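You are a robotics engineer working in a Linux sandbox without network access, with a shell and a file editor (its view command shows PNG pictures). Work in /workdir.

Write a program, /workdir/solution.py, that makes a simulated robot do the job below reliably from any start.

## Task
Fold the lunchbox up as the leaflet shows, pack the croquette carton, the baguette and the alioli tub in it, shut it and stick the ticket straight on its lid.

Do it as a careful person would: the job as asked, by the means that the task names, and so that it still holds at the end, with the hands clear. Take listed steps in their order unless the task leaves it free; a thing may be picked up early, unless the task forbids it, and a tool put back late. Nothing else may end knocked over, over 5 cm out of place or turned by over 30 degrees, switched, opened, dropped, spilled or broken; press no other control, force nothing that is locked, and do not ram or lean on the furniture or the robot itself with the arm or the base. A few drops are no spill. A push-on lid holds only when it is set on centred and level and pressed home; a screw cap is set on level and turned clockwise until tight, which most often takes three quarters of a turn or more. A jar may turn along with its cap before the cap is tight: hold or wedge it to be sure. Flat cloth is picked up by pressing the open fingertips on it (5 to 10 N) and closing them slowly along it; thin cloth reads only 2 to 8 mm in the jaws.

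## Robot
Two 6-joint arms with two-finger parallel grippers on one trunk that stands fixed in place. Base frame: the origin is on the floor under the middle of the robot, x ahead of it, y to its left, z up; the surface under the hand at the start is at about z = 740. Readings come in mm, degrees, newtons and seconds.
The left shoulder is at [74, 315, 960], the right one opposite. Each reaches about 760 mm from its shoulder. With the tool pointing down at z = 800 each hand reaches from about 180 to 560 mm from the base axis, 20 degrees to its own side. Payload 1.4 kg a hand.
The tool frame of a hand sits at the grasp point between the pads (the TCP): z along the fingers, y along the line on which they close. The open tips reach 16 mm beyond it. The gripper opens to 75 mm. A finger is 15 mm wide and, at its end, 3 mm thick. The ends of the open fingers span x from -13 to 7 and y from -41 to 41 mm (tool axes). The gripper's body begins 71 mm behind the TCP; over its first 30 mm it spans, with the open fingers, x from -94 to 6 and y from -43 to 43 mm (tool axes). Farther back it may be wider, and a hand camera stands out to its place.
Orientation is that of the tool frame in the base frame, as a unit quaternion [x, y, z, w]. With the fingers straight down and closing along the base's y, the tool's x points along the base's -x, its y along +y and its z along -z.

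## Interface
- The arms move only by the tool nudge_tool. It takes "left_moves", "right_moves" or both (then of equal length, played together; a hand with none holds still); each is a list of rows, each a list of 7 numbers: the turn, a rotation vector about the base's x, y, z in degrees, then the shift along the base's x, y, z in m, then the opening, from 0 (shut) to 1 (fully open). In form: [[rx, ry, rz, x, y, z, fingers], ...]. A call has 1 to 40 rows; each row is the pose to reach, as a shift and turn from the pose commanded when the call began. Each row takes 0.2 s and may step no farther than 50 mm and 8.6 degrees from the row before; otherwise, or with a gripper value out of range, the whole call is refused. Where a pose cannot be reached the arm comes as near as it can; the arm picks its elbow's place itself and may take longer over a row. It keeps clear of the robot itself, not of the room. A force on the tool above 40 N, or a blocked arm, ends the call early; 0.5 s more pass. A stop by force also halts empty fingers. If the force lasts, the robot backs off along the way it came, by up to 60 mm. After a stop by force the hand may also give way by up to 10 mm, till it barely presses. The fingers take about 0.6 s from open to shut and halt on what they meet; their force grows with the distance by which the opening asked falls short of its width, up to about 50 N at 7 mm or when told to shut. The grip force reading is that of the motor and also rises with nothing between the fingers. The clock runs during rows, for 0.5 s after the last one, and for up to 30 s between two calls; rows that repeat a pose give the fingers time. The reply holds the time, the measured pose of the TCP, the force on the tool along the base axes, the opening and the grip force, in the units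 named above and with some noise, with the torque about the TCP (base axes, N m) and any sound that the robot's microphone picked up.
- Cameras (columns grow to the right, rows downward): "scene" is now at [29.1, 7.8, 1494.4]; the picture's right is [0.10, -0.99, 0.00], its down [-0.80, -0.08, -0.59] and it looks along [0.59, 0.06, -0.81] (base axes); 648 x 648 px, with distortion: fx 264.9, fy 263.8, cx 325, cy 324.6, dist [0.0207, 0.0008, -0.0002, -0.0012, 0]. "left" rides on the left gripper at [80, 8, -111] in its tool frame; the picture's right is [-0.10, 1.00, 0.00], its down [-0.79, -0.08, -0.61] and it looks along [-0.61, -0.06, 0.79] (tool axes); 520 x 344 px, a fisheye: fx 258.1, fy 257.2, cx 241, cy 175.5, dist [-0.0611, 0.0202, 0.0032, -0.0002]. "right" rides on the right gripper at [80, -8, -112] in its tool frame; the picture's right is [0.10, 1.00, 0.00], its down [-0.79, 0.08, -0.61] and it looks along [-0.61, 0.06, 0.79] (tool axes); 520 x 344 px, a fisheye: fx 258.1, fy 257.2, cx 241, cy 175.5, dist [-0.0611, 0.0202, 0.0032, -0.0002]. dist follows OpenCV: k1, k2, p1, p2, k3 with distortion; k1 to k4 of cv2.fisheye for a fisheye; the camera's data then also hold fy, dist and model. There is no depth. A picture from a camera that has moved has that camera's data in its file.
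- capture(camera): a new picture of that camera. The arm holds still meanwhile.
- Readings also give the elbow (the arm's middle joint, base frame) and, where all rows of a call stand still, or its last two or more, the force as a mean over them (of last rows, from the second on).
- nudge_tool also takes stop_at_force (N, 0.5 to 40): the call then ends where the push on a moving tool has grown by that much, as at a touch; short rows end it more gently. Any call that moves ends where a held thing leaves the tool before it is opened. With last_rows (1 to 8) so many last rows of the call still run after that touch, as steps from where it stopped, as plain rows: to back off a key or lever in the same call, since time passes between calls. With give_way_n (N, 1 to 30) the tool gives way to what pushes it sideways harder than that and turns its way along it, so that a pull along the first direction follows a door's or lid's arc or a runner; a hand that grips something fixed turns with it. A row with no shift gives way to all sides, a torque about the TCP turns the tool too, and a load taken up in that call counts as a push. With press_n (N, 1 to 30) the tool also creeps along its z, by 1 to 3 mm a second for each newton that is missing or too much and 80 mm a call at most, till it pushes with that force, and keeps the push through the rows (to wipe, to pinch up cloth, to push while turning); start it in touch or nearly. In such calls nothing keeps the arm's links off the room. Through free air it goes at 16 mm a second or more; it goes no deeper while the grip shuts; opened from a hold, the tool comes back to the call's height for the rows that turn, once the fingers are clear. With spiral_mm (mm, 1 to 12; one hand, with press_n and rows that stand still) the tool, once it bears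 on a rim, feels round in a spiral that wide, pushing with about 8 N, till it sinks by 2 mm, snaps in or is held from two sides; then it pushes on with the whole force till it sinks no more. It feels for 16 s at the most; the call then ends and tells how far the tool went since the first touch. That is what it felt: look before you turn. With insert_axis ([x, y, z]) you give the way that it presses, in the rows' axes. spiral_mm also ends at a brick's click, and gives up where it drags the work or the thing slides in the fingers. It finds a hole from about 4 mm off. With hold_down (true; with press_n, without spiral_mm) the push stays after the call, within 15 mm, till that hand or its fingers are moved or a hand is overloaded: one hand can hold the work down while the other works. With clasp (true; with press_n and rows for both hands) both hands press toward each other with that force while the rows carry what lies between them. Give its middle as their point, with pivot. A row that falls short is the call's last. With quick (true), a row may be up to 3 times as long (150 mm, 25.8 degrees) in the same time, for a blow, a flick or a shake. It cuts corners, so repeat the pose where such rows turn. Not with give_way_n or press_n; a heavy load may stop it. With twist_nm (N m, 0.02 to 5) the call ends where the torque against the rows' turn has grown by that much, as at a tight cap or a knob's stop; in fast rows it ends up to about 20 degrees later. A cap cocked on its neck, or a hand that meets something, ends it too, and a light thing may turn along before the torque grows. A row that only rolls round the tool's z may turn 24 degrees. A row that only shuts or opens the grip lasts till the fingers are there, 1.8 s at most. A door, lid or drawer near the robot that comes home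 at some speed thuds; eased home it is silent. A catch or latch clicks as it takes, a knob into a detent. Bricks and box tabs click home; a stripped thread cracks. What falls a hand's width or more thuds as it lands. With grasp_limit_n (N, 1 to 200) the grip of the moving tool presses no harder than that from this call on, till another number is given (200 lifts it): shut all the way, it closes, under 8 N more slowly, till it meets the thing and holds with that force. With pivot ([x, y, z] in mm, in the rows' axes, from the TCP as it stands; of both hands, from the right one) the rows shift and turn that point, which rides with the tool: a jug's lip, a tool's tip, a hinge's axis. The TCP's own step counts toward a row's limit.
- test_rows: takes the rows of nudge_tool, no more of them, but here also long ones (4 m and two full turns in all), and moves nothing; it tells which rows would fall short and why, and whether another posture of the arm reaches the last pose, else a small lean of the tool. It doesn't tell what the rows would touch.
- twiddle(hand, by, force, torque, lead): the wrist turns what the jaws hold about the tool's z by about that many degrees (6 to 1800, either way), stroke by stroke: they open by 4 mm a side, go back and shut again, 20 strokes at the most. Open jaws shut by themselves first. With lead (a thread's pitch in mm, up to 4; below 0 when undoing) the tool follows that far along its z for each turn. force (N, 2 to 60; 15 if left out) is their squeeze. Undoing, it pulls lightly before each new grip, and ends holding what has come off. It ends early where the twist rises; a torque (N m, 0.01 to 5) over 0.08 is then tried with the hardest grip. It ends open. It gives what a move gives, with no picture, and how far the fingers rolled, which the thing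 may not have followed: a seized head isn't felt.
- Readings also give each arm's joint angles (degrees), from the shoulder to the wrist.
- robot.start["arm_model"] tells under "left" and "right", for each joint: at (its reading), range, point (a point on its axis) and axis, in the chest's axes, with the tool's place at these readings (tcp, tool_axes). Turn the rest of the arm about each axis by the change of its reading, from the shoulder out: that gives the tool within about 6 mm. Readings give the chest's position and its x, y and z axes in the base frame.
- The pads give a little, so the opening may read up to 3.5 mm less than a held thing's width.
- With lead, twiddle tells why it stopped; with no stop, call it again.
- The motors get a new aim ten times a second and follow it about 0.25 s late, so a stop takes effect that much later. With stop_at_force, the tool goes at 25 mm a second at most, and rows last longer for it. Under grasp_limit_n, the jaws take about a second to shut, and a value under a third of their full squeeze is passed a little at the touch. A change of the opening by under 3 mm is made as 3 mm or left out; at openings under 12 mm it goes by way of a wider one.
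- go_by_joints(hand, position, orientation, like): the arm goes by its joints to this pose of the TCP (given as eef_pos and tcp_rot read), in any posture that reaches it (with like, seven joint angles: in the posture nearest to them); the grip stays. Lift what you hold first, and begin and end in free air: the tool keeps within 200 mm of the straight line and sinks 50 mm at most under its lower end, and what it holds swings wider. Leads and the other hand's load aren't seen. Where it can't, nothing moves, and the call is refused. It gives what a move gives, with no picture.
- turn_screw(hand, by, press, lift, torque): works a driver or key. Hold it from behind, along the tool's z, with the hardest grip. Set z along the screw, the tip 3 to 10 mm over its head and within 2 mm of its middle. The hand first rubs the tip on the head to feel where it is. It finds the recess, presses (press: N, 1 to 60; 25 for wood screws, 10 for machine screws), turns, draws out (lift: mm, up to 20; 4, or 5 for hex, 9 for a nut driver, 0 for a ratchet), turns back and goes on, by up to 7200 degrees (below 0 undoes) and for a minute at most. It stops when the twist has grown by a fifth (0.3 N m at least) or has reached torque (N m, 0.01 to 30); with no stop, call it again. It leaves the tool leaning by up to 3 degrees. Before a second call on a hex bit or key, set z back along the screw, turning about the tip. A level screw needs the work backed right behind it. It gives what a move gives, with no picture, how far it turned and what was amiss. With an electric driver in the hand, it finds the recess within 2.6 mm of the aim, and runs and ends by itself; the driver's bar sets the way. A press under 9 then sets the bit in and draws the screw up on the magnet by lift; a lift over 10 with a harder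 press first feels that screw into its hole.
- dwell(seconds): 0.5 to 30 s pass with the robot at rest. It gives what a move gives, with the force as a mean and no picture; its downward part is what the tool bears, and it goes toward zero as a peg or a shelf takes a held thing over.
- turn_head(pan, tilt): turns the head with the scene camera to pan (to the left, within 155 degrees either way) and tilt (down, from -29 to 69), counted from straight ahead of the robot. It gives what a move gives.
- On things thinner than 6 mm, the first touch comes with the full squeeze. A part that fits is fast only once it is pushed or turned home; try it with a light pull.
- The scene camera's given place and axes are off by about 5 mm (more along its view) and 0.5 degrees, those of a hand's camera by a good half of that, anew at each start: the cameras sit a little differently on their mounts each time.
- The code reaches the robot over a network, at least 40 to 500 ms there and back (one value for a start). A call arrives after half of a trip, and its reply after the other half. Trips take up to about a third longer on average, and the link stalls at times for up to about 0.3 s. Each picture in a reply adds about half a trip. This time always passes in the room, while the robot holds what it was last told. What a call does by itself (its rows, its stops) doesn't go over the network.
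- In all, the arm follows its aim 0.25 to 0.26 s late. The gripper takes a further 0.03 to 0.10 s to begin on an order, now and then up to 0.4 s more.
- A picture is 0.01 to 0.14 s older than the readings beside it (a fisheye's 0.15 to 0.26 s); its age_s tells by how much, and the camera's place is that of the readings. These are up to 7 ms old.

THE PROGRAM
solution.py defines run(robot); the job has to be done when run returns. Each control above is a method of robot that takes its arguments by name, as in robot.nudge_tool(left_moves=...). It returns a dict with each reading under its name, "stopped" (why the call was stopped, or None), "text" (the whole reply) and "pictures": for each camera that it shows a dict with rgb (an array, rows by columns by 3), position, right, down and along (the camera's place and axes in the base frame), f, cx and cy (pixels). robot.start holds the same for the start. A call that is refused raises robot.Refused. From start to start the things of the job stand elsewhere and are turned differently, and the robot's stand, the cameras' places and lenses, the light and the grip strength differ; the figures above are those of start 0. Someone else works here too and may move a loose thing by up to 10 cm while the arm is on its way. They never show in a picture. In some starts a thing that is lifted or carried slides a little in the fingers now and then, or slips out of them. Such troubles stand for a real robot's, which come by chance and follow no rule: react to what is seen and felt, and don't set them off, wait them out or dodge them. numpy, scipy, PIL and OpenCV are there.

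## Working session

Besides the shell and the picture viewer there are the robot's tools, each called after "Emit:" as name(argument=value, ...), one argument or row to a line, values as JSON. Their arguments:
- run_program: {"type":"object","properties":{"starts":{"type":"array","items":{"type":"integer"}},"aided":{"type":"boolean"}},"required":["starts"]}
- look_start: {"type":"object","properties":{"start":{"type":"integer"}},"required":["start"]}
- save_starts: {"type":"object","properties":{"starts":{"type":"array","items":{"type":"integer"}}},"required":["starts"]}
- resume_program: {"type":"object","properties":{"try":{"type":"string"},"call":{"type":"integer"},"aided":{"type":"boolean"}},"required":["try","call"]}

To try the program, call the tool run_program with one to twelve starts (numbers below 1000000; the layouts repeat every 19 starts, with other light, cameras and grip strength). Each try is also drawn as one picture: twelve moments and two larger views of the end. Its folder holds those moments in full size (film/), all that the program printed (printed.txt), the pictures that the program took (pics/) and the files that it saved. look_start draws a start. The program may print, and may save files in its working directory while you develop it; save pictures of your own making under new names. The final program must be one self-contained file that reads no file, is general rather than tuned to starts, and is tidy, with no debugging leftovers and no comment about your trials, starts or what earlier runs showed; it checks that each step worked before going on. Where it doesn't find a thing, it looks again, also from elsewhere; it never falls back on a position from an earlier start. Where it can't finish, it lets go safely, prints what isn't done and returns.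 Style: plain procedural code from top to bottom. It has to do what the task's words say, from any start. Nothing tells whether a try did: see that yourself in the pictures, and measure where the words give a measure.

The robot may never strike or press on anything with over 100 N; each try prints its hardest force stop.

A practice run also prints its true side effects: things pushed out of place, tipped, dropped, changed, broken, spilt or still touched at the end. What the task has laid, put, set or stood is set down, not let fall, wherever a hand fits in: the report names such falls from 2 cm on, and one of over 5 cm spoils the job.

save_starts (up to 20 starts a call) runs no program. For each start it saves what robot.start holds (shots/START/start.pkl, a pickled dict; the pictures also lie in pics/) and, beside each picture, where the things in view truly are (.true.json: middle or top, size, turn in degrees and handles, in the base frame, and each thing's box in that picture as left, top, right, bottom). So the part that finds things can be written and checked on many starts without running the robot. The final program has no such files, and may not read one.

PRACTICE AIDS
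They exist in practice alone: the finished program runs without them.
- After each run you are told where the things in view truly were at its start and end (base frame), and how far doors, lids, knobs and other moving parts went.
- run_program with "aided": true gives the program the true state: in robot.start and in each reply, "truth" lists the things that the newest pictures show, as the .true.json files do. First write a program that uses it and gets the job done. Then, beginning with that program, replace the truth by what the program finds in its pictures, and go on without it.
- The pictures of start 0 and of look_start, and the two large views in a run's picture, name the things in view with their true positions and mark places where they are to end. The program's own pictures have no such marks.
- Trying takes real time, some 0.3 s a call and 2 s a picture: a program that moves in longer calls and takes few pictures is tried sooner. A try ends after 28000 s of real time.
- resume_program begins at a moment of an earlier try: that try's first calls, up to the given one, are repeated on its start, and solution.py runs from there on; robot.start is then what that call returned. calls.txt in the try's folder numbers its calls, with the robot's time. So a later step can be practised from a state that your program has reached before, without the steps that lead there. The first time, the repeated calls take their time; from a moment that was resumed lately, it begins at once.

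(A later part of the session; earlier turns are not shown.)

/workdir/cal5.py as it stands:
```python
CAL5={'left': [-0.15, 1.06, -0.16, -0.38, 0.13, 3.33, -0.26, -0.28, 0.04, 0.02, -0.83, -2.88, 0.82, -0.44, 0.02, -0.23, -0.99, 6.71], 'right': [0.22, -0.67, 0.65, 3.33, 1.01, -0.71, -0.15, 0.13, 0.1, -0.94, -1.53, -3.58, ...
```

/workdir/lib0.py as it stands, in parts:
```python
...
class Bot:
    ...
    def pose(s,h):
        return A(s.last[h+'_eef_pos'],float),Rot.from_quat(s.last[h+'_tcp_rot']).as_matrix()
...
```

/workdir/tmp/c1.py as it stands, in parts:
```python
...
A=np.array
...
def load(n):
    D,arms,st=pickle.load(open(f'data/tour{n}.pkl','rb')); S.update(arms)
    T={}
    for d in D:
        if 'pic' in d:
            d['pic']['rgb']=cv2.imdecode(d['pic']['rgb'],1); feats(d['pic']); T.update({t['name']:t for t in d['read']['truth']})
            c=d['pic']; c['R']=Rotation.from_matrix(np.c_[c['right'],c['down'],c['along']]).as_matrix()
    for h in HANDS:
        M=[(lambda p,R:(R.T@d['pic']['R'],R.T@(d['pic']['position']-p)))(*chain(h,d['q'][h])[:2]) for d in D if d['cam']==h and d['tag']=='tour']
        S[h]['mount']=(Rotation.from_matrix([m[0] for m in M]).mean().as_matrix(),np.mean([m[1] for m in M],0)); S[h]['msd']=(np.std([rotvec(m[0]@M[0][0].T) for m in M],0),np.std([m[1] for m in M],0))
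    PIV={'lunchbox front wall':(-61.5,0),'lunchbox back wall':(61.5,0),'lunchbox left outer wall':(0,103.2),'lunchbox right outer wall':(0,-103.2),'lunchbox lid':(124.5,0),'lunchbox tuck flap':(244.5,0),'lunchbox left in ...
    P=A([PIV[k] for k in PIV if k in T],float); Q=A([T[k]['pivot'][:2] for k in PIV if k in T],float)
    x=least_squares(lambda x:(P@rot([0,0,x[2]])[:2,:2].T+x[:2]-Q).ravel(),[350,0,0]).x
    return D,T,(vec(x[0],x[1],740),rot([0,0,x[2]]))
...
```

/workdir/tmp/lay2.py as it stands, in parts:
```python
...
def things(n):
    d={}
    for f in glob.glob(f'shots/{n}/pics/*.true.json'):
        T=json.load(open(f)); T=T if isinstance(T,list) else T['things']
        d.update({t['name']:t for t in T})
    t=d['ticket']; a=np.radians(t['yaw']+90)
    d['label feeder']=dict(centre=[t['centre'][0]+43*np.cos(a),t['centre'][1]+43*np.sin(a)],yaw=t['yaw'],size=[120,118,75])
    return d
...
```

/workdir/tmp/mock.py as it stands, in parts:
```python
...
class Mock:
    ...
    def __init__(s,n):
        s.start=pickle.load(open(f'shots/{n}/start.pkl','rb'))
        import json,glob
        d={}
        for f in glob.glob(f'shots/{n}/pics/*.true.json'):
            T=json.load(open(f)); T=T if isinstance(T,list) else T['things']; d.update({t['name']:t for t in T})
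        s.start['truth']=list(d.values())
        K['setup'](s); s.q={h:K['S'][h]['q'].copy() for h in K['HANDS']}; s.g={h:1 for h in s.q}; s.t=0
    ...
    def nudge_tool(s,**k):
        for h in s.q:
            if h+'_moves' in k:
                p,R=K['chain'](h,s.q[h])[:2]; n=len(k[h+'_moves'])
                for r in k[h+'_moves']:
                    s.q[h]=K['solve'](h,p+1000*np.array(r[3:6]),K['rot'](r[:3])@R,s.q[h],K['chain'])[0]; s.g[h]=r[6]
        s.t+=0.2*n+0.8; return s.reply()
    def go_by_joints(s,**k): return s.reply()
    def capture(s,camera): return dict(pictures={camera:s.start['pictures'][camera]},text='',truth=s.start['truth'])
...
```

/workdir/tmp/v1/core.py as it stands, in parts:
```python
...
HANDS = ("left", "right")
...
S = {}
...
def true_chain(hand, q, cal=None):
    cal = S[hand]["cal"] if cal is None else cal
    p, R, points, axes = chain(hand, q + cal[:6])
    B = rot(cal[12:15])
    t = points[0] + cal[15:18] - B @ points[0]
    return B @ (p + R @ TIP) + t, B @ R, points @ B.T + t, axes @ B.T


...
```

View /workdir/tmp/a.png

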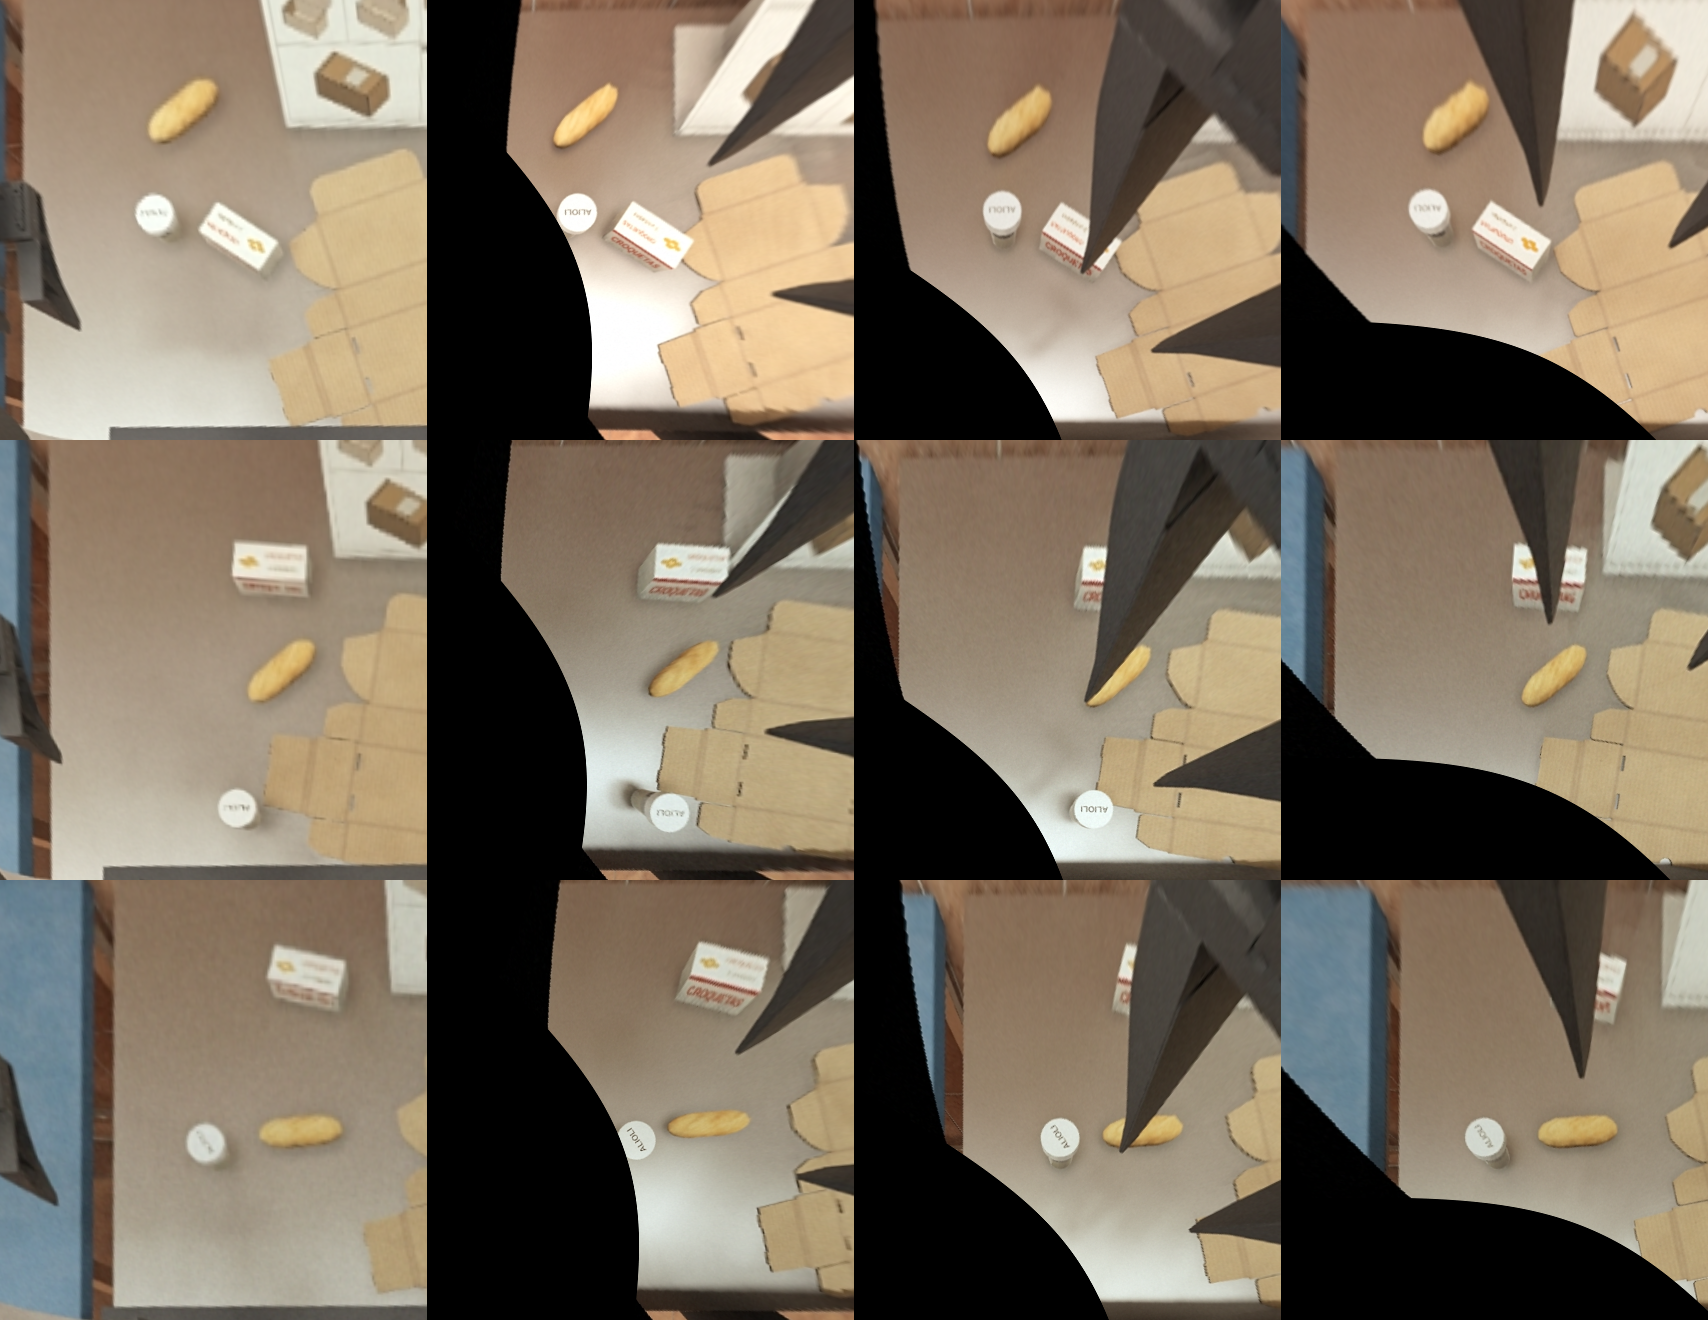

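```bash
cd /workdir && cat > tmp/t.py <<'E'
exec(open('tmp/c1.py').read().split("if __name__")[0]); exec(open('cal5.py').read())
OUT=pickle.load(open('data/c1.pkl','rb'))
D,arms,_=OUT[5]; S.update(arms)
d=[d for d in D if d['tag']=='touch'][0]; print(d['read'].keys(), len(d['read'].get('truth') or []))
for h in HANDS:
    c=A(CAL5[h]); c[17]+=1
    print(h,A([true_chain(h,d['q'][h],c)[0][2]-743 for d in D if d['cam']==h and d['tag']=='touch']))
    print(A([true_chain(h,d['q'][h],c)[0]-true_chain(h,d['q'][h])[0] for d in D if d['cam']==h and d['tag'] in('pressed',)]).T)
E
python3 tmp/t.py; for r in 55 57 60 62 64 66 67; do grep '## at' runs/0${r}_*/printed.txt | cut -c1-45 | sed -n '1p;$p'; done
```

```text
dict_keys(['stopped', 'time', 'left_eef_pos', 'left_tcp_rot', 'left_contact_force', 'left_mean force', 'left_moment', 'left_finger_gap', 'left_grasp_force', 'left_joint angles', 'left_elbow', 'right_eef_pos', 'right_tcp_rot', 'right_contact_force', 'right_mean force', 'right_moment', 'right_finger_gap', 'right_grasp_force', 'right_joint angles', 'right_elbow', "left joints allow a turn about the tool's z of", 'chest position', 'chest axes', 'head pan, tilt', 'truth']) 16
left [-0.9 -1.7 -0.7 -1.5  0.6 -0.5 -2.  -3.  -1.  -1.5  1.4  0.6]
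[[ 1.   0.7  1.1  1.1  0.8  1.4]
 [-0.4  0.6  0.1 -0.2 -0.7 -0.7]
 [ 1.2  1.9  1.5  0.4  1.3  1.9]]
right [-0.1 -1.3  0.8 -0.5  0.3 -1.2 -0.4 -1.3  0.2 -1.1]
[[ 0.1  0.7  0.1  0.  -0.1]
 [ 0.3  0.1  0.4  0.3  0.1]
 [ 3.3  4.2  3.5  3.2  2.8]]
  ## at #242 [384.2  -1.3  -1.1]  back=89 fro
  ## at #381 [394.   -1.    1.1]  LI=92 LO=90
  ## at #381 [394.   -1.    1.1]  LI=92 LO=90
  ## at #619 [412.  -53.7   6.7] tilt 7 LI=92
  ## at #545 [394.6  -0.5   1.4]  back=89 fro
  ## at #762 [339.8 -10.2 -10. ]  back=91 fro
  ## at #589 [397.6  -1.    1.9]  back=90 LI=
  ## at #722 [396.4  -4.2   3.1]  back=91 fro
  ## at #668 [399.9   1.    3.2]  LBE=90 LFE=
  ## at #741   back=91 front=89 LI=92 LO=90 L
  ## at #741   back=91 front=89 LI=92 LO=90 L
  ## at #802 [395.6  -1.2   0.9]  back=91 fro
  ## at #802 [398.4  -2.    3. ]  back=91 fro
  ## at #843   back=91 front=89 LI=91 LO=90 L
```

```bash
mkdir -p /workdir/src && cd /workdir && cat > src/a_motion.py <<'E'
"""Folds the lunchbox, packs it, shuts it and sticks the ticket on its lid. Units: mm, degrees, newtons."""
import re

import cv2
import numpy as np
from scipy.ndimage import map_coordinates
from scipy.spatial.transform import Rotation

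HANDS = ("left", "right")
SIDE = {"left": 1, "right": -1}
OTHER = {"left": "right", "right": "left"}
TABLE = 740.0
UP = np.array([0.0, 0.0, 1.0])
DOWN = np.diag([-1.0, 1.0, -1.0])

# What is known so far: the arms, the cameras, the box with its folds, and the other things.
S = {}


class Trouble(Exception):
    """A step did not go as it should."""


# ---------------------------------------------------------------- geometry

def vec(*v):
    return np.array(v, float)


def sin(a):
    return np.sin(np.radians(a))


def cos(a):
    return np.cos(np.radians(a))


def norm(v):
    return np.linalg.norm(v, axis=-1)


def unit(v):
    return v / (norm(v)[..., None] + 1e-9)


def rot(v):
    return cv2.Rodrigues(np.radians(np.asarray(v, float)))[0]


def rotvec(R):
    return np.degrees(Rotation.from_matrix(R).as_rotvec())


def turned(yaw):
    return rot([0, 0, yaw])


def heading(v):
    return np.degrees(np.arctan2(v[1], v[0]))


def wrapped(angle, period=360):
    return (angle + period / 2) % period - period / 2


def cross(a, b):
    return a[..., [1, 2, 0]] * b[..., [2, 0, 1]] - a[..., [2, 0, 1]] * b[..., [1, 2, 0]]


# ---------------------------------------------------------------- the arms

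JOINTS = [0, 1, 3, 4, 5, 6]
STIFFNESS = vec(80, 80, 80, 10, 10, 10)
FRICTION = vec(0.4, -0.11, -0.1, 0.25, 0.64, 0.64)
FRICTION_GROWTH = vec(0, 0.00343, 0.00373, 0.0091, 0.0032, 0)
SAG = vec(0, 0.13, 0.15, 0, 0, 0)
FLEX = vec(0, 0.0003, 0.0002, 0.0021, 0.002, 0.01)
TIP = vec(1, 0, 15)

# An arm's calibration: joint offsets, turn and shift of its camera, turn and shift of its shoulder.
USUAL_CALIBRATION = vec(0, 0.85, -0.1, 0, 0, 0, 0, 0, 0, 0, 0, -2.5, 0, -0.8, 0, 0, 0, 0)
CALIBRATION_SPREAD = vec(0.4, 0.4, 0.5, 3, 3, 3, 0.25, 0.25, 0.25, 3, 3, 2.5, 0.4, 0.4, 0.7, 12, 9, 4)


def setup(robot):
    S.update(robot=robot, last=robot.start, clicks=0, braced={}, folds={}, things={}, scene=dict(calibration=np.zeros(6)))
    chest = UP * round(robot.start["chest position"][2])
    for hand in HANDS:
        model, picture = robot.start["arm_model"][hand], robot.start["pictures"][hand]
        S[hand] = dict(at=np.array(model["at"])[JOINTS], limits=np.array(model["range"])[JOINTS],
                       points=np.array(model["point"])[JOINTS] + chest, axes=unit(np.array(model["axis"])[JOINTS]),
                       tcp=model["tcp"] + chest, tool=Rotation.from_matrix(np.array(model["tool_axes"]).T).as_matrix(),
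                       calibration=USUAL_CALIBRATION, gap=min(75.0, robot.start[hand + "_finger_gap"]), extra=np.zeros(3))
        read_joints(hand)
        forget_aim(hand)
        p, R = chain(hand, S[hand]["q"])[:2]
        S[hand]["mount"] = (R.T @ (picture["position"] - p), R.T @ camera_axes(picture))


def camera_axes(picture):
    return Rotation.from_matrix(np.c_[picture["right"], picture["down"], picture["along"]]).as_matrix()


def chain(hand, q):
    """The TCP, the tool's axes and the joints' points and axes, as the robot reckons them."""
    arm = S[hand]
    R, t, points, axes = np.eye(3), np.zeros(3), np.empty((6, 3)), np.empty((6, 3))
    for i in range(6):
        points[i], axes[i] = R @ arm["points"][i] + t, R @ arm["axes"][i]
        R = R @ rot(arm["axes"][i] * (q[i] - arm["at"][i]))
        t = points[i] - R @ arm["points"][i]
    return R @ arm["tcp"] + t, R @ arm["tool"], points, axes


def true_chain(hand, q, calibration=None):
    """The same as they really are, with the point between the fingertips in place of the TCP."""
    c = S[hand]["calibration"] if calibration is None else calibration
    _, R, points, axes = chain(hand, q)
    flex = -FLEX * cross(axes, points[5] + R @ [30, 0, 70] - points)[:, 2]
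    p, R, points, axes = chain(hand, q + c[:6] + flex)
    B = rot(c[12:15])
    t = points[0] + c[15:] - B @ points[0]
    return B @ (p + R @ TIP) + t, B @ R, points @ B.T + t, axes @ B.T


def solve(hand, p, R, q, model=true_chain):
    """The joint angles near q for a pose, and by how much they miss it."""
    limits = S[hand]["limits"]
    for _ in range(50):
        now, R_now, points, axes = model(hand, q)
        error = np.r_[p - now, 150 * cv2.Rodrigues(R @ R_now.T)[0].ravel()]
        if norm(error) < 0.02:
            break
        J = np.r_[cross(axes, now - points).T, 150 * axes.T]
        step = np.degrees(np.linalg.solve(J.T @ J + 30 * np.eye(6), J.T @ error))
        q = np.clip(q + step * min(1, 15 / np.abs(step).max()), limits[:, 0] + 2, limits[:, 1] - 2)
    return q, norm(error)


def read_joints(hand):
    q = np.array(S["last"][hand + "_joint angles"])[JOINTS]
    S[hand]["q"] = solve(hand, np.array(S["last"][hand + "_eef_pos"]), chain(hand, q)[1], q, chain)[0]


def forget_aim(hand):
    S[hand].update(aim=S[hand]["q"], goal=S[hand]["q"], force=np.zeros(6))


def tip_pose(hand):
    return true_chain(hand, S[hand]["q"])[:2]


def goal_pose(hand):
    return true_chain(hand, S[hand]["goal"])[:2]


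def gap_of(hand):
    return S["last"][hand + "_finger_gap"]


def take(reply):
    S["last"] = reply
    S["clicks"] += sum(line.count("click") for line in reply["text"].split("\n") if line.startswith("heard"))
    for hand in HANDS:
        read_joints(hand)
    return reply


def short_rows(rows):
    """Rows of joint aims, with more put between them where one would be too long."""
    out = [{hand: (S[hand]["aim"], None) for hand in rows[0]}]
    for row in rows:
        before, parts = out[-1], 1
        for hand in row:
            (p0, R0), (p1, R1) = chain(hand, before[hand][0])[:2], chain(hand, row[hand][0])[:2]
            parts = max(parts, int(norm(p1 - p0) / 46) + 1, int(norm(rotvec(R1 @ R0.T)) / 8.2) + 1)
        for k in np.arange(1, parts + 1) / parts:
            out.append({hand: (before[hand][0] * (1 - k) + q * k, gap) for hand, (q, gap) in row.items()})
    return out[1:]


def aim_anew(hand):
    """Gives the arm a known aim again after a row has fallen short."""
    for shift in (0, 8, 20):
        p, R = chain(hand, S[hand]["q"])[:2]
        p = p + shift * vec(1, SIDE[hand] / 2, 0.5)
        try:
            take(S["robot"].go_by_joints(hand=hand, position=p.tolist(), orientation=Rotation.from_matrix(R).as_quat().tolist()))
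        except S["robot"].Refused:
            continue
        forget_aim(hand)
        S[hand]["aim"] = solve(hand, p, R, S[hand]["q"], chain)[0]
        return
    forget_aim(hand)


def send(aims, **options):
    """Plays each hand's list of (joint aim, gap)."""
    rows = [{hand: a[min(i, len(a) - 1)] for hand, a in aims.items()} for i in range(max(map(len, aims.values())))]
    while rows:
        rows, moves = short_rows(rows), {}
        part = rows[:40]
        for hand in part[0]:
            p0, R0 = chain(hand, S[hand]["aim"])[:2]
            poses = [(*chain(hand, row[hand][0])[:2], row[hand][1]) for row in part]
            moves[hand + "_moves"] = [np.r_[rotvec(R @ R0.T), (p - p0) / 1000, np.clip(gap / 75, 0, 1)].tolist() for p, R, gap in poses]
        reply = take(S["robot"].nudge_tool(**moves, **options))
        for hand in part[0]:
            S[hand]["aim"], S[hand]["gap"] = part[-1][hand]
        if not reply["stopped"]:
            rows = rows[40:]
            for hand in HANDS:
                if hand + " hand out of reach" in reply["text"]:
                    aim_anew(hand)
        elif "left the tool" in reply["text"]:
            row = int(re.search(r"stopped\D*(\d+)", reply["text"]).group(1))
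            rows = [{**{hand: (S[hand]["aim"], S[hand]["gap"]) for hand in HANDS}, **r} for r in rows[min(row, len(part)) - 1:]]
            for hand in HANDS:
                S[hand]["aim"] = S[hand]["q"]
        else:
            for hand in HANDS:
                forget_aim(hand)
            raise Trouble("a hand was stopped on its way")


def way(p=None, R=None, gap=None, force=(0, 0, 0), torque=(0, 0, 0), lever=0.0, speed=150.0, rows=1):
    """A waypoint for the fingertips. The force is to act so far along the tool's y; None keeps what is."""
    return dict(p=p, R=R, gap=gap, force=vec(*force), torque=vec(*torque), lever=lever, speed=speed, rows=rows)


def trace(hand, ways):
    """The joint angles, gap and wrench for each row along the ways."""
    q, gap, wrench = S[hand]["goal"], S[hand]["gap"], S[hand]["force"]
    p, R = goal_pose(hand)
    steps = []
    for w in ways:
        p1, R1, gap = (old if w[key] is None else w[key] for key, old in (("p", p), ("R", R), ("gap", gap)))
        wrench1 = np.r_[w["force"], cross(w["lever"] * R1[:, 1], w["force"]) + 1000 * w["torque"]]
        turn = rotvec(R1 @ R.T)
        count = int(np.ceil(max(w["rows"], norm(p1 - p) / (0.2 * w["speed"]), norm(turn) / min(6.5, 2 + 0.04 * w["speed"]))))
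        for k in np.arange(1, count + 1) / count:
            q, miss = solve(hand, p + (p1 - p) * k, rot(turn * k) @ R, q)
            if miss > 15:
                raise Trouble("a place is out of reach")
            steps.append((q, gap, wrench + (wrench1 - wrench) * k))
        p, R, wrench = p1, R1, wrench1
    return steps


def push_offset(hand, q, wrench):
    """How far the soft joints have to be aimed beyond q to exert the wrench."""
    p, _, points, axes = true_chain(hand, q)
    return np.degrees((cross(axes, p - points) @ wrench[:3] + axes @ wrench[3:]) / 1000 / STIFFNESS)


def dead_band(hand, q):
    """How far each joint's aim has to lead before the joint moves; it grows with the weight that the joint bears."""
    _, R, points, axes = chain(hand, q)
    levers = points[4] - points
    levers[4] = points[5] + 100 * R[:, 2] - points[4]
    return FRICTION + FRICTION_GROWTH * np.abs(cross(axes, levers)[:, 2])


def compensate(hand, steps):
    before, limits, aims = S[hand]["q"], S[hand]["limits"], []
    for q, gap, wrench in steps:
        push, band = push_offset(hand, q, wrench), dead_band(hand, q)
        side = np.clip((q - before) / 0.06, -1, 1)
        side = np.where((np.abs(push) > 0.5 * band) & (np.abs(q - before) <= 0.15), np.sign(push), side)
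        aims.append((np.clip(q + push + side * band - SAG, limits[:, 0] + 0.5, limits[:, 1] - 0.5), gap))
        before = q
    return aims


def move(ways, squeeze=None):
    """Takes each hand along its ways; squeeze limits the grip from now on."""
    steps = {hand: trace(hand, w) for hand, w in ways.items()}
    aims, S["braced"] = S["braced"], {}
    for hand in steps:
        aims[hand] = compensate(hand, steps[hand])
        S[hand]["goal"], _, S[hand]["force"] = steps[hand][-1]
    send(aims, **({"grasp_limit_n": squeeze} if squeeze else {}))


def go(hand, *ways, squeeze=None):
    move({hand: ways}, squeeze)


def settle(hand, tolerance=1.0):
    """Corrects the aim until the fingertips are at their goal."""
    arm = S[hand]
    for _ in range(4):
        if norm(tip_pose(hand)[0] - goal_pose(hand)[0]) <= tolerance:
            return
        error, lead, band = arm["goal"] - arm["q"], arm["aim"] - arm["q"], dead_band(hand, arm["q"])
        pulling = (np.sign(lead) == np.sign(error)) & (np.abs(lead) > 0.6 * band)
        aim = np.where(pulling, arm["aim"] + error, arm["goal"] + 0.9 * np.sign(error) * band - SAG)
        send({hand: [(np.where(np.abs(error) > 0.07, aim, arm["q"] + 0.5 * lead), arm["gap"])]})


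def relax(hand):
    """Takes all push off the hand where it stands."""
    S[hand].update(goal=S[hand]["q"], force=np.zeros(6))
    send({hand: [(S[hand]["q"], S[hand]["gap"])] * 2})


def brace(hand, point, force=(0, 0, 0), torque=(0, 0, 0)):
    """Has the hand bear this load as well, from the other hand's next move on."""
    arm, force = S[hand], vec(*force)
    wrench = arm["force"] + np.r_[force, cross(point - goal_pose(hand)[0], force) + 1000 * vec(*torque)]
    S["braced"] = {hand: [(arm["goal"] + push_offset(hand, arm["goal"], wrench) - SAG, arm["gap"])]}


def follow(hand, *ways, limit=5.0, stride=12.0, braced=False):
    """Goes along the ways in short calls, and after each adds the push that it takes to keep the fingertips on them."""
    arm = S[hand]
    extra = arm["extra"] * np.any(arm["force"])
    for w in ways:
        (p0, R0), gap0, force0 = goal_pose(hand), arm["gap"], arm["force"][:3] - extra
        turn = rotvec(w["R"] @ R0.T)
        count = int(np.ceil(max(1, (norm(w["p"] - p0) + abs(w["gap"] - gap0) / 2) / stride)))
        for k in np.arange(1, count + 1) / count:
            part = dict(w, p=p0 + (w["p"] - p0) * k, R=rot(turn * k) @ R0, gap=gap0 + (w["gap"] - gap0) * k,
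                        force=force0 + (w["force"] - force0) * k + extra)
            if braced:
                brace(OTHER[hand], part["p"], -part["force"])
            go(hand, part, dict(part, rows=1))
            p, _, points, axes = true_chain(hand, arm["q"])
            levers = cross(axes, p - points)
            extra = extra + 0.7 * np.linalg.solve(levers.T @ (levers / STIFFNESS[:, None]) / 1000, part["p"] - p)
            arm["extra"] = extra = unit(extra) * min(limit, norm(extra))


def bearing(hand, p):
    return heading(S[hand]["points"][0] - p) % 360


def attitude(camera, swing=0.0, tilt=0.0):
    """The tool with its camera toward that azimuth, swung toward the camera and tilted toward a finger."""
    return turned(camera - 180) @ rot([tilt, 0, 0]) @ rot([0, -swing, 0]) @ DOWN


def wrist_turn(hand, p, R):
    return wrapped(heading(cross(UP, R[:, 1])) - bearing(hand, p))


def posture(hand, p, R):
    """The joint angles for a pose that is well within reach, or None."""
    q, miss = solve(hand, p, R, vec(bearing(hand, p) - 180, 30, 90, 20, 90, -wrist_turn(hand, p, R)))
    return q if miss < 1 and q[2] > 28 and abs(q[3]) < 80 and abs(q[5]) < 111 else None


def hover(hand, p, R=None, gap=None, speed=250):
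    """A way to p in free air, with the tool leant toward the shoulder as far as it takes to get there."""
    R = goal_pose(hand)[1] if R is None else R
    axis = unit(cross(UP, S[hand]["points"][0] - p))
    lean = next((a for a in range(0, 61, 4) if posture(hand, p, rot(a * axis) @ R) is not None), 0)
    return way(p, rot(lean * axis) @ R, gap, speed=speed)


def travel(hand, p, R, gap=None, speed=220):
    """Ways through free air that turn the wrist the way round that its range allows."""
    p0, R0 = goal_pose(hand)
    turn0, turn1 = wrist_turn(hand, p0, R0), wrist_turn(hand, p, R)
    lean0, lean1 = attitude(bearing(hand, p0) + turn0).T @ R0, attitude(bearing(hand, p) + turn1).T @ R
    ways = []
    for k in (0.25, 0.5, 0.75, 1):
        between = p0 + (p - p0) * k
        upright = attitude(bearing(hand, between) + turn0 + (turn1 - turn0) * k)
        ways.append(hover(hand, between, upright @ rot(k * rotvec(lean1 @ lean0.T)) @ lean0, gap, speed))
    return ways


def above(p, height):
    return vec(p[0], p[1], TABLE + height)


def lift(hand, height=130):
    p = goal_pose(hand)[0]
    go(hand, way(p + 15 * UP, speed=50), hover(hand, above(p, height)))


def park(*hands):
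    """Takes the hands up and aside, out of the scene camera's view of the table."""
    ways = {}
    for hand in hands:
        p, home = goal_pose(hand)[0], vec(250, SIDE[hand] * 430, 980)
        if norm(p - home) > 5:
            ways[hand] = [hover(hand, above(p, max(p[2] - TABLE, 160))), way(home, attitude(180, 5), speed=250), way(gap=75, rows=2)]
    if ways:
        move(ways, 200)
E
cat > src/b_model.py <<'E'


# ---------------------------------------------------------------- the lunchbox
# Its frame: u toward the lid, v to the left, z up from the table. A fold is 0 when flat and 90 when done.

def mirrored(half):
    return [(u, -v) for u, v in half[::-1]]


def make_panels():
    """Each panel's parent, a point on its crease, the crease's direction and its outline in the flat blank."""
    panels = {}
    for name, parent, u, half in (
            ("base", None, 0, [(-61.5, 103.2), (61.5, 103.2)]),
            ("front", "base", -61.5, [(-113.5, 0.01), (-116.5, 7.5), (-124, 11), (-124, 99.8), (-61.5, 99.8)]),
            ("back", "base", 61.5, [(61.5, 99.8), (124.5, 99.8)]),
            ("lid", "back", 124.5, [(124.5, 91.7), (244.5, 91.7)]),
            ("tuck", "lid", 244.5, [(244.5, 87.2), (281, 87), (291, 83.5), (298.3, 76), (301, 66)])):
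        panels[name] = (parent, vec(u, 0, 1.5), vec(0, -np.sign(u), 0), half + mirrored(half))
    ear = [(65, 99.8), (65, 152.8), (69, 156.8), (106.6, 156.8), (120.4, 134), (122.5, 99.8)]
    for hand, side in SIDE.items():
        for name, parent, v, outline in (
                ("front ear", "front", 99.8, [(-u, v) for u, v in ear[::-1]]),
                ("back ear", "back", 99.8, ear),
                ("outer", "base", 103.2, [(-62.5, 103.2), (-62.5, 166.3), (62.5, 166.3), (62.5, 103.2)]),
                ("top", hand + " outer", 166.3, [(-59, 166.3), (-59, 173.1), (59, 173.1), (59, 166.3)]),
                ("inner", hand + " top", 173.1, [(-58.3, 173.1), (-55.8, 234.3), (55.8, 234.3), (58.3, 173.1)]),
                ("wing", "lid", 91.7, [(127, 91.7), (130.6, 105.3), (140.3, 119.6), (156.4, 133), (178.6, 145.7), (219.7, 145.7), (238, 91.7)])):
            panels[hand + " " + name] = (parent, vec(0, side * v, 1.5), vec(side, 0, 0), outline if side > 0 else mirrored(outline))
    return panels


def rim(outline, step):
    """Points along an outline, and the outward direction at each."""
    corners = np.c_[outline, np.zeros(len(outline))]
    sense = np.sign(cross(corners, np.roll(corners, -1, 0))[:, 2].sum())
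    points, outward = [], []
    for a, b in zip(corners, np.roll(corners, -1, 0)):
        count = int(round(norm(b - a) / step))
        points += [a + (b - a) * (k + 0.5) / count for k in range(count)]
        outward += [sense * cross(unit(b - a), UP)] * count
    return np.array(points), np.array(outward)


def make_chart():
    """The number of the panel at each half millimetre of the flat blank."""
    chart = np.full((1280, 1280), 255, np.uint8)
    for number, panel in enumerate(PANELS.values()):
        cv2.fillPoly(chart, [np.int32((np.array(panel[3]) + 320) * 32)], number, shift=4)
    return chart


PANELS = make_panels()
RIMS = [rim(panel[3], 6) for panel in PANELS.values()]
CHART = make_chart()


def panel_frames(box, folds):
    """For each panel the turn and shift that take it from the flat blank to where it is."""
    frames = {"base": (turned(box[2]), vec(box[0], box[1], TABLE))}
    for name, (parent, crease, axis, _) in PANELS.items():
        if parent:
            (R0, t0), R = frames[parent], rot(axis * folds.get(name, 0.0))
            frames[name] = (R0 @ R, t0 + R0 @ (crease - R @ crease))
    return list(frames.values())


def box_rims(frames):
    return np.concatenate([(points + 1.5 * UP) @ R.T + t for (points, _), (R, t) in zip(RIMS, frames)])


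def first_hit(frames, eye, directions):
    """How far each ray from the eye goes before it meets a panel, and that panel's number."""
    depth, panel = np.full(len(directions), np.inf), np.full(len(directions), -1)
    for number, (R, t) in enumerate(frames):
        origin, d = (eye - t) @ R, directions @ R
        reach = (1.5 - origin[2]) / (d[:, 2] + 1e-12)
        cell = np.clip((origin[:2] + reach[:, None] * d[:, :2] + 320) * 2 + 0.5, 0, 1279).astype(int)
        hit = (CHART[cell[:, 1], cell[:, 0]] == number) & (reach > 0) & (reach < depth)
        depth[hit], panel[hit] = reach[hit], number
    return depth, panel


def along(*direction):
    return turned(S["box"][2]) @ vec(*direction)


def at(u, v, z):
    return above(S["box"], 0) + along(u, v, z)


def in_box(p):
    return (p - at(0, 0, 0)) @ turned(S["box"][2])


def held(camera, swing=0.0, tilt=0.0):
    return attitude(S["box"][2] + camera, swing, tilt)


def fold(name):
    return S["folds"].get(name, 0.0)
E
cat > src/c_sight.py <<'E'


# ---------------------------------------------------------------- seeing

def project(view, points, pose=None):
    p, R = pose or view["pose"]
    x, y, z = ((points - p) @ R).T
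    k = view["dist"]
    if view["model"] == "fisheye":
        r = np.hypot(x, y) + 1e-9
        angle = np.arctan2(r, z)
        scale = angle * np.polyval([*k[::-1], 1], angle ** 2) / r
        x, y = x * scale, y * scale
    else:
        x, y = x / np.maximum(z, 1), y / np.maximum(z, 1)
        r2 = x * x + y * y
        scale = np.polyval([k[4], k[1], k[0], 1], np.minimum(r2, 4)) + 2 * k[2] * y + 2 * k[3] * x
        x, y = x * scale + k[3] * r2, y * scale + k[2] * r2
    return np.c_[view["f"] * x + view["cx"], view["fy"] * y + view["cy"]]


def camera_pose(view, calibration=None):
    camera = view["camera"]
    c = S[camera]["calibration"] if calibration is None else calibration
    if camera == "scene":
        return view["position"] + view["axes"] @ c[3:], view["axes"] @ rot(c[:3])
    (p, R), (shift, turn) = true_chain(camera, view["q"], c)[:2], S[camera]["mount"]
    return p + R @ (shift - TIP + c[9:12]), R @ rot(c[6:9]) @ turn


def block(low, high, count=4):
    return np.stack(np.meshgrid(*np.linspace(low, high, count).T), -1).reshape(-1, 3)


def robot_parts(camera):
    """Clouds of points whose hulls cover the robot."""
    parts = []
    for hand in HANDS:
        p, R, joints, _ = true_chain(hand, S[hand]["q"])
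        half, rail = gap_of(hand) / 2, max(48, gap_of(hand) / 2 + 28)
        finger = np.concatenate([block((-3 - 77 * k, half, 16 - 74 * k), (6, half + 3 + 22 * k, 16 - 74 * k), 2) for k in np.linspace(0, 1, 6)])
        shapes = [finger, finger * [1, -1, 1], block((-96, -rail, -88), (8, rail, -58))]
        if hand != camera:
            shapes += [block((-76, -32, -240), (-12, 32, -85)), block((-10, -10, -132), (75, 10, -108)), block((70, -26, -136), (106, 26, -100))]
            parts += [np.concatenate([block(q - 42, q + 42, 2) for q in np.linspace(joints[i], joints[i + 1], 5)]) for i in (1, 2, 3)]
        parts += [(shape - TIP) @ R.T + p for shape in shapes]
    return parts + [block((-100, y, 850), (160, y + 100, 868)) for y in range(-500, 500, 100)]


def snap(camera):
    """A picture, with its camera's pose, how light and how card-coloured it is, and what the robot hides."""
    view = dict(S["robot"].capture(camera=camera)["pictures"][camera], camera=camera, q=S[camera].get("q"))
    view["axes"] = camera_axes(view)
    view["pose"] = eye, axes = camera_pose(view)
    red, green, blue = np.log(cv2.GaussianBlur(view["rgb"].astype(np.float32), (0, 0), 0.7) + 3).transpose(2, 0, 1)
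    hidden = cv2.morphologyEx(np.uint8(view["rgb"].max(2) < 20), cv2.MORPH_OPEN, np.ones((5, 5)))
    for part in robot_parts(camera):
        part = part[unit(part - eye) @ axes[:, 2] > 0.2]
        if len(part) > 2:
            cv2.fillConvexPoly(hidden, cv2.convexHull(np.int32(project(view, part).round())), 1)
    view.update(light=green, tone=green - blue - 0.45 * (red - green), hidden=cv2.dilate(hidden, np.ones((9, 9) if camera in HANDS else (3, 3))))
    return view


def sample(image, pixels, outside=0.0):
    return map_coordinates(image, [pixels[..., 1], pixels[..., 0]], order=int(image.dtype != np.uint8), cval=outside)


def plan_view(view, key, low, high, height, step):
    """The picture laid on a level plane, its rows along x and its columns along y, and where it is clear."""
    x, y = np.meshgrid(np.arange(low[0], high[0], step), np.arange(low[1], high[1], step), indexing="ij")
    pixels = project(view, np.c_[x.ravel(), y.ravel(), np.full(x.size, TABLE + height)]).reshape(*x.shape, 2)
    return sample(view[key], pixels), 1 - sample(view["hidden"], pixels, 1).astype(np.float32)


def find_steps(view, key, pixels, normals, reach, least, either=False):
    """For each pixel, how far along its normal the picture falls off, and whether it does so clearly."""
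    offsets = np.arange(-reach - 3, reach + 3.1, 0.5)
    line = pixels[:, None] + offsets[:, None] * normals[:, None]
    beside = (normals[:, ::-1] * [1, -1])[:, None]
    profile = sum(sample(view[key], line + k * beside) for k in (-1, 0, 1)) / 3
    clear = sample(view["hidden"], line, 1) == 0
    fall = (profile[:, :-6] - profile[:, 6:]) * (clear[:, :-6] & clear[:, 6:])
    fall, offsets = np.abs(fall) if either else fall, offsets[3:-3]
    best = np.argmax((np.minimum(fall, 2 * least + 0.2 * fall) * np.exp(-0.35 * (offsets / reach) ** 2))[:, 3:-3], 1) + 3
    near = np.take_along_axis(fall, best[:, None] + np.arange(-3, 4), 1)
    weights = np.maximum(near - 0.6 * near[:, 3:4], 0) + 1e-9
    shown = clear[:, clear.shape[1] // 2]
    return offsets[best] + 0.5 * weights @ np.arange(-3, 4) / weights.sum(1), (near[:, 3] > least) & shown, shown


def picture_normals(view, points, tangents, outward, pose=None):
    pixels = project(view, points, pose)
    normals = unit(project(view, points + tangents, pose) - pixels)[:, ::-1] * [1, -1]
    return pixels, normals * np.sign(((project(view, points + outward, pose) - pixels) * normals).sum(1))[:, None]


def match_box(view, pose, frames, reach):
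    """Pairs the rims that stand out against the background with the steps in colour near them."""
    points = box_rims(frames)
    outward = np.concatenate([o @ R.T for (_, o), (R, _) in zip(RIMS, frames)])
    faces = np.concatenate([np.tile(R[:, 2], (len(o), 1)) for (_, o), (R, _) in zip(RIMS, frames)])
    tangents = cross(faces, outward)
    away = unit(cross(unit(points - pose[0]), tangents))
    away *= np.sign((away * outward).sum(1))[:, None]
    thickness = 1.5 * faces * np.clip(5 * (faces * away).sum(1), -1, 1)[:, None]
    free = (points - pose[0]) @ pose[1][:, 2] > 30
    for beyond in (2.5, 7):
        free &= first_hit(frames, pose[0], points + beyond * away - pose[0])[1] < 0
    index = np.flatnonzero(free)
    pixels, normals = picture_normals(view, (points + thickness)[index], tangents[index], away[index], pose)
    offsets, found, shown = find_steps(view, "tone", pixels, normals, reach, 0.045)
    return dict(index=index[found], thickness=thickness[index[found]], normals=normals[found],
                pixels=(pixels + (offsets[:, None] + 0.25) * normals)[found], shown=shown.sum())


def box_errors(view, pose, points, match):
    return ((project(view, points[match["index"]] + match["thickness"], pose) - match["pixels"]) * match["normals"]).sum(1)


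def improve(errors, x, spread, scale):
    """Two robust least-squares steps for unknowns x that are thought to lie within spread of zero."""
    for _ in range(2):
        e = errors(x)
        J = np.array([(errors(x + d) - e) / 0.01 for d in 0.01 * np.eye(len(x))])
        weighted = J * 0.15 / (scale ** 2 + e ** 2)
        x = x - np.linalg.solve(weighted @ J.T + np.diag(spread ** -2.0), weighted @ e + x / spread ** 2)
    return x


def search_box(view, yaws):
    """The place on the whole table where the box, folded as it is thought to be, fits the card's colour best."""
    low, step = vec(-150, -650), 5
    tone, clear = plan_view(view, "tone", low, (1100, 650), 0, step)
    tone = np.minimum(tone, 0.36) * clear
    cells = np.stack(np.meshgrid(np.arange(-220, 380, step), np.arange(-300, 300, step), 0, indexing="ij"), -1)[:, :, 0]
    rays = (cells + above(S["box"], 0) - view["pose"][0]).reshape(-1, 3)
    best = (0, S["box"])
    for yaw in yaws:
        frames = panel_frames(vec(*S["box"][:2], yaw), S["folds"])
        inside = np.float32(first_hit(frames, view["pose"][0], rays)[1] >= 0).reshape(cells.shape[:2])
        score = 0
        for sign, band in ((1, inside - cv2.erode(inside, np.ones((15, 15)))), (-1, cv2.dilate(inside, np.ones((9, 9))) - inside)):
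            count = cv2.matchTemplate(clear, band, cv2.TM_CCORR)
            score = score + sign * cv2.matchTemplate(tone, band, cv2.TM_CCORR) / (count + 1) - (count < 0.5 * band.sum())
        if score.max() > best[0]:
            best = (score.max(), vec(*(low - cells[0, 0, :2] + step * np.array(np.unravel_index(score.argmax(), score.shape))), yaw))
    return best[1]


def calibrate_scene():
    """Finds the flat blank, and by its outline how the scene camera sits."""
    S["box"] = vec(350, 0, 0)
    view = snap("scene")
    box, x = search_box(view, range(-48, 49, 3)), np.zeros(9)

    def errors(x):
        return box_errors(view, camera_pose(view, x[3:]), box_rims(panel_frames(box + x[:3], {})), match)

    for reach in (6, 4, 2, 2):
        match = match_box(view, camera_pose(view, x[3:]), panel_frames(box + x[:3], {}), reach)
        x = improve(errors, x, vec(50, 50, 10, 0.4, 0.4, 0.4, 3, 3, 8), max(0.5, reach / 6))
    S["box"], S["scene"]["calibration"] = box + x[:3], x[3:]
    if (np.abs(errors(x)) < 1).sum() < max(100, 0.6 * match["shown"]):
        raise Trouble("the flat lunchbox was not found")


# Places from which a hand looks at the blank: ahead, to its own side, height, turn, swing and tilt.
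TOUR = [(-30, 200, 200, 20, 20, 0), (-30, 120, 190, 0, 5, 0), (-40, 0, 110, 0, 0, 0), (10, -30, 130, 0, 30, 12), (0, 60, 120, -40, 15, 0),
        (70, 90, 110, 0, 0, -20), (-20, 100, 130, 0, 40, 0), (-40, 70, 100, 90, 0, 0), (-20, 10, 130, 90, 0, 55), (-40, 50, 130, 90, 25, -25),
        (20, 110, 150, 90, 42, 0), (130, 260, 170, 80, 10, 45), (60, 340, 170, 70, 30, 0), (-60, 280, 160, 50, 10, 0)]


def fit_arm(hand, views):
    frames, x = panel_frames(S["box"], {}), np.zeros(18)
    points = box_rims(frames)

    def errors(x):
        return np.concatenate([box_errors(v, camera_pose(v, USUAL_CALIBRATION + x), points, m) for v, m in zip(views, matches)])

    for reach in (40, 30, 20, 12, 6, 3, 3):
        matches = [match_box(v, camera_pose(v, USUAL_CALIBRATION + x), frames, reach) for v in views]
        x = improve(errors, x, CALIBRATION_SPREAD, max(0.7, reach / 6))
    if (np.abs(errors(x)) < 1).sum() < 0.5 * sum(m["shown"] for m in matches):
        raise Trouble("the pictures of the " + hand + " hand do not fit the flat lunchbox")
    S[hand]["calibration"] = USUAL_CALIBRATION + x
    probe("arm", hand, x.round(1), (np.abs(errors(x)) < 1).sum(), sum(m["shown"] for m in matches))
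E
cat > tmp/c4.py <<'E'
import pickle,types,time,sys
for f in ('a_motion','b_model','c_sight'): exec(open(f'src/{f}.py').read())
np.set_printoptions(precision=1,suppress=True,linewidth=200); A=np.array
probe=print
OUT=pickle.load(open('data/c1.pkl','rb'))
def replay(d):
    for h in HANDS: S[h]['q']=d['q'][h]
    S['last']={**S['last'],**{h+'_finger_gap':7.5 if d['tag']=='pressed' and h==d['cam'] else 75 for h in HANDS}}
    S['robot'].capture=lambda camera:dict(pictures={camera:dict(d['pic'],rgb=cv2.imdecode(d['pic']['rgb'],1))})
ims=[]
for n in (0,1,5,6):
    D,arms,st=pickle.load(open(f'data/tour{n}.pkl','rb')); setup(types.SimpleNamespace(start=pickle.load(open(f'shots/{n}/start.pkl','rb'))))
    replay(D[0]); t=time.time(); calibrate_scene(); bp,bR=OUT[n][2]; print(n,S['box'],S['box']-[*bp[:2],rotvec(bR)[2]],S['scene']['calibration'],'%.1fs'%(time.time()-t))
    vs=[snap('scene')]
    for h in HANDS:
        V=[]
        for d in D:
            if d['cam']==h and d['tag']=='tour': replay(d); V.append(snap(h))
        fit_arm(h,V); full=S[h]['calibration']; t=time.time()
        fit_arm(h,[V[i] for i in (19,0,1,6,7,3,5,8,12,13,10,15,16,18)])
        print('   %.1fs'%(time.time()-t),'diff',np.abs([true_chain(h,d['q'][h])[0]-true_chain(h,d['q'][h],full)[0] for d in D if d['cam']==h]).max(0),'touch',A([true_chain(h,d['q'][h])[0][2]-743 for d in D if d['cam']==h and d['tag']=='touch']))
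    vs.append(V[8 if n%2 else 0])
    for v in vs:
        v['pose']=camera_pose(v); im=v['rgb'][...,::-1].copy(); cv2.drawContours(im,cv2.findContours(v['hidden'],1,1)[0],-1,(0,255,0))
        for p in match_box(v,v['pose'],panel_frames(S['box'],{}),3)['pixels']: cv2.circle(im,tuple(np.int32(p.round())),1,(255,0,0),-1)
        ims.append(im[150:494,64:584] if v['camera']=='scene' else im[::-1,::-1])
cv2.imwrite('tmp/a.png',np.vstack([np.hstack(ims[0:6:2]),np.hstack(ims[1:6:2])]))
E
python3 tmp/c4.py 2>&1 | tail -40
```

```text
0 [315.8  10.5  18.8] [ 2.9 -8.3  0.3] [ 0.  -0.1  0.1  0.   0.5  4.8] 0.8s
arm left [-0.1 -0.3  0.2  1.1 -0.3  1.3 -0.2  0.3 -0.  -1.   0.1 -2.5  0.2  0.3  0.4  6.8 -9.9 -0.8] 2732 3240
arm left [ -0.2  -0.3   0.1   1.2  -0.3   1.2  -0.2   0.3  -0.   -1.2   0.1  -3.1   0.2   0.2   0.5   6.8 -10.2  -1.6] 2078 2364
   2.9s diff [0.5 0.3 0.6] touch [-2.4 -3.3 -2.4 -2.9 -1.4 -2.4 -3.2 -3.9 -2.7 -3.1 -1.2 -1.8]
arm right [ -0.   -0.1   0.6   4.3  -0.1   2.4  -0.    0.2   0.   -2.   -1.1   3.2   0.4  -0.2  -0.   25.1 -10.1  -2.1] 2545 3376
arm right [-0.  -0.1  0.7  4.3 -0.1  2.4 -0.1  0.2  0.  -1.9 -1.6  3.   0.4 -0.2 -0.1 25.2 -9.5 -2. ] 1864 2423
   2.8s diff [0.4 0.2 0.2] touch [-1.4 -2.7 -1.3 -2.6 -1.4 -2.7 -1.8 -3.  -1.6 -2.9 -1.2 -1.8]
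1 [303.9  16.1  -8.4] [ 1.1 -4.4  0.4] [-0.2 -0.   0.   0.   0.4  5.2] 0.8s
arm left [-0.2 -0.2  0.2 -1.6 -0.   2.1 -0.2  0.  -0.  -0.4  2.2 -0.2  0.2 -0.1  0.5 -7.1 -6.9  0.6] 2643 3296
arm left [-0.2 -0.1  0.3 -1.6 -0.   2.1 -0.2  0.1 -0.  -0.9  1.9 -0.8  0.2 -0.1  0.5 -7.1 -6.8  0.3] 2008 2421
   2.9s diff [0.2 0.4 0.5] touch [-1.9 -2.4 -1.9 -2.4 -0.2 -0.8 -2.1 -2.8 -1.8 -2.3 -0.  -0.8]
arm right [ 0.  -0.1  0.7 -2.1 -0.1  1.3 -0.1 -0.   0.   2.4  0.3 -2.2 -0.2 -0.4  0.  -1.8 -4.9  2.1] 2665 3290
arm right [ 0.  -0.1  0.6 -2.  -0.1  1.2 -0.1 -0.  -0.   2.3  0.5 -2.7 -0.2 -0.4 -0.  -2.  -4.7  1. ] 1953 2362
   2.8s diff [0.5 0.4 0.7] touch [-1.  -1.9 -1.1 -1.6  0.3 -0.6 -1.7 -2.4 -1.2 -1.7 -0.2 -0.6]
5 [356.8  11.2  -3.8] [ 4.9 -3.7 -0. ] [ 0.  -0.1  0.   0.  -0.1 -1.2] 0.8s
arm left [ 0.1 -0.2 -0.1  0.2  0.5  3.5  0.2  0.  -0.  -1.4  0.5 -0.6  0.1  0.3 -0.2  6.6 -1.7  1.3] 2884 3493
arm left [ 0.1 -0.2 -0.1  0.3  0.5  3.5  0.2 -0.  -0.  -1.5  0.6 -1.   0.2  0.2 -0.2  6.6 -1.8  0.1] 2084 2542
   2.7s diff [0.4 0.2 0.8] touch [-1.2 -2.  -1.4 -2.2 -0.  -1.1 -1.6 -2.6 -1.4 -1.9  0.2 -0.6]
arm right [ 0.  -0.1  0.3  3.1  1.2 -0.7 -0.1  0.3  0.  -0.3 -1.8 -1.5 -0.5  0.3  0.1 19.5  0.5 -0.1] 2657 3306
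arm right [-0.  -0.1  0.1  3.3  1.2 -0.8 -0.1  0.3  0.  -0.  -1.8 -1.5 -0.5  0.3 -0.  19.4  1.  -0.5] 1928 2383
   2.8s diff [0.8 0.5 0.2] touch [-2.4 -3.6 -2.5 -3.7 -2.1 -3.6 -2.5 -3.5 -1.7 -3. ]
6 [ 313.8 -135.8   11.8] [0.7 3.5 0.2] [ 0.1 -0.3  0.1  0.   0.2  3.9] 0.8s
arm left [ 0.1  0.3  0.   0.3  2.3  3.5  0.2 -0.1 -0.1 -5.   2.   0.9  0.2 -0.2 -0.3  1.6  0.3  2.2] 2707 3292
arm left [ 0.1  0.3 -0.1  0.4  2.4  3.3  0.3 -0.1 -0.1 -5.   2.   0.9  0.2 -0.2 -0.2  0.9 -0.4  1.9] 2016 2389
   2.9s diff [0.7 0.6 0.1] touch [-1.5 -2.6 -0.8 -2.3 -2.1 -2.7 -0.8 -2.2]
arm right [-0.1 -0.   0.5  1.6 -1.7  2.9 -0.   0.1  0.   3.7 -1.5 -1.2 -0.1 -0.3 -0.2 10.9 -0.7 -1.2] 2732 3282
arm right [-0.1 -0.1  0.7  1.5 -1.7  2.9 -0.   0.2  0.   3.1 -1.7 -1.8 -0.1 -0.3 -0.2 11.3 -1.4 -1.4] 2002 2389
   2.8s diff [0.5 0.8 0.6] touch [-1.2 -1.7 -1.8 -2.7 -0.3 -1.2 -1.3 -2.1 -1.4 -2.1  0.9  0.3]
```

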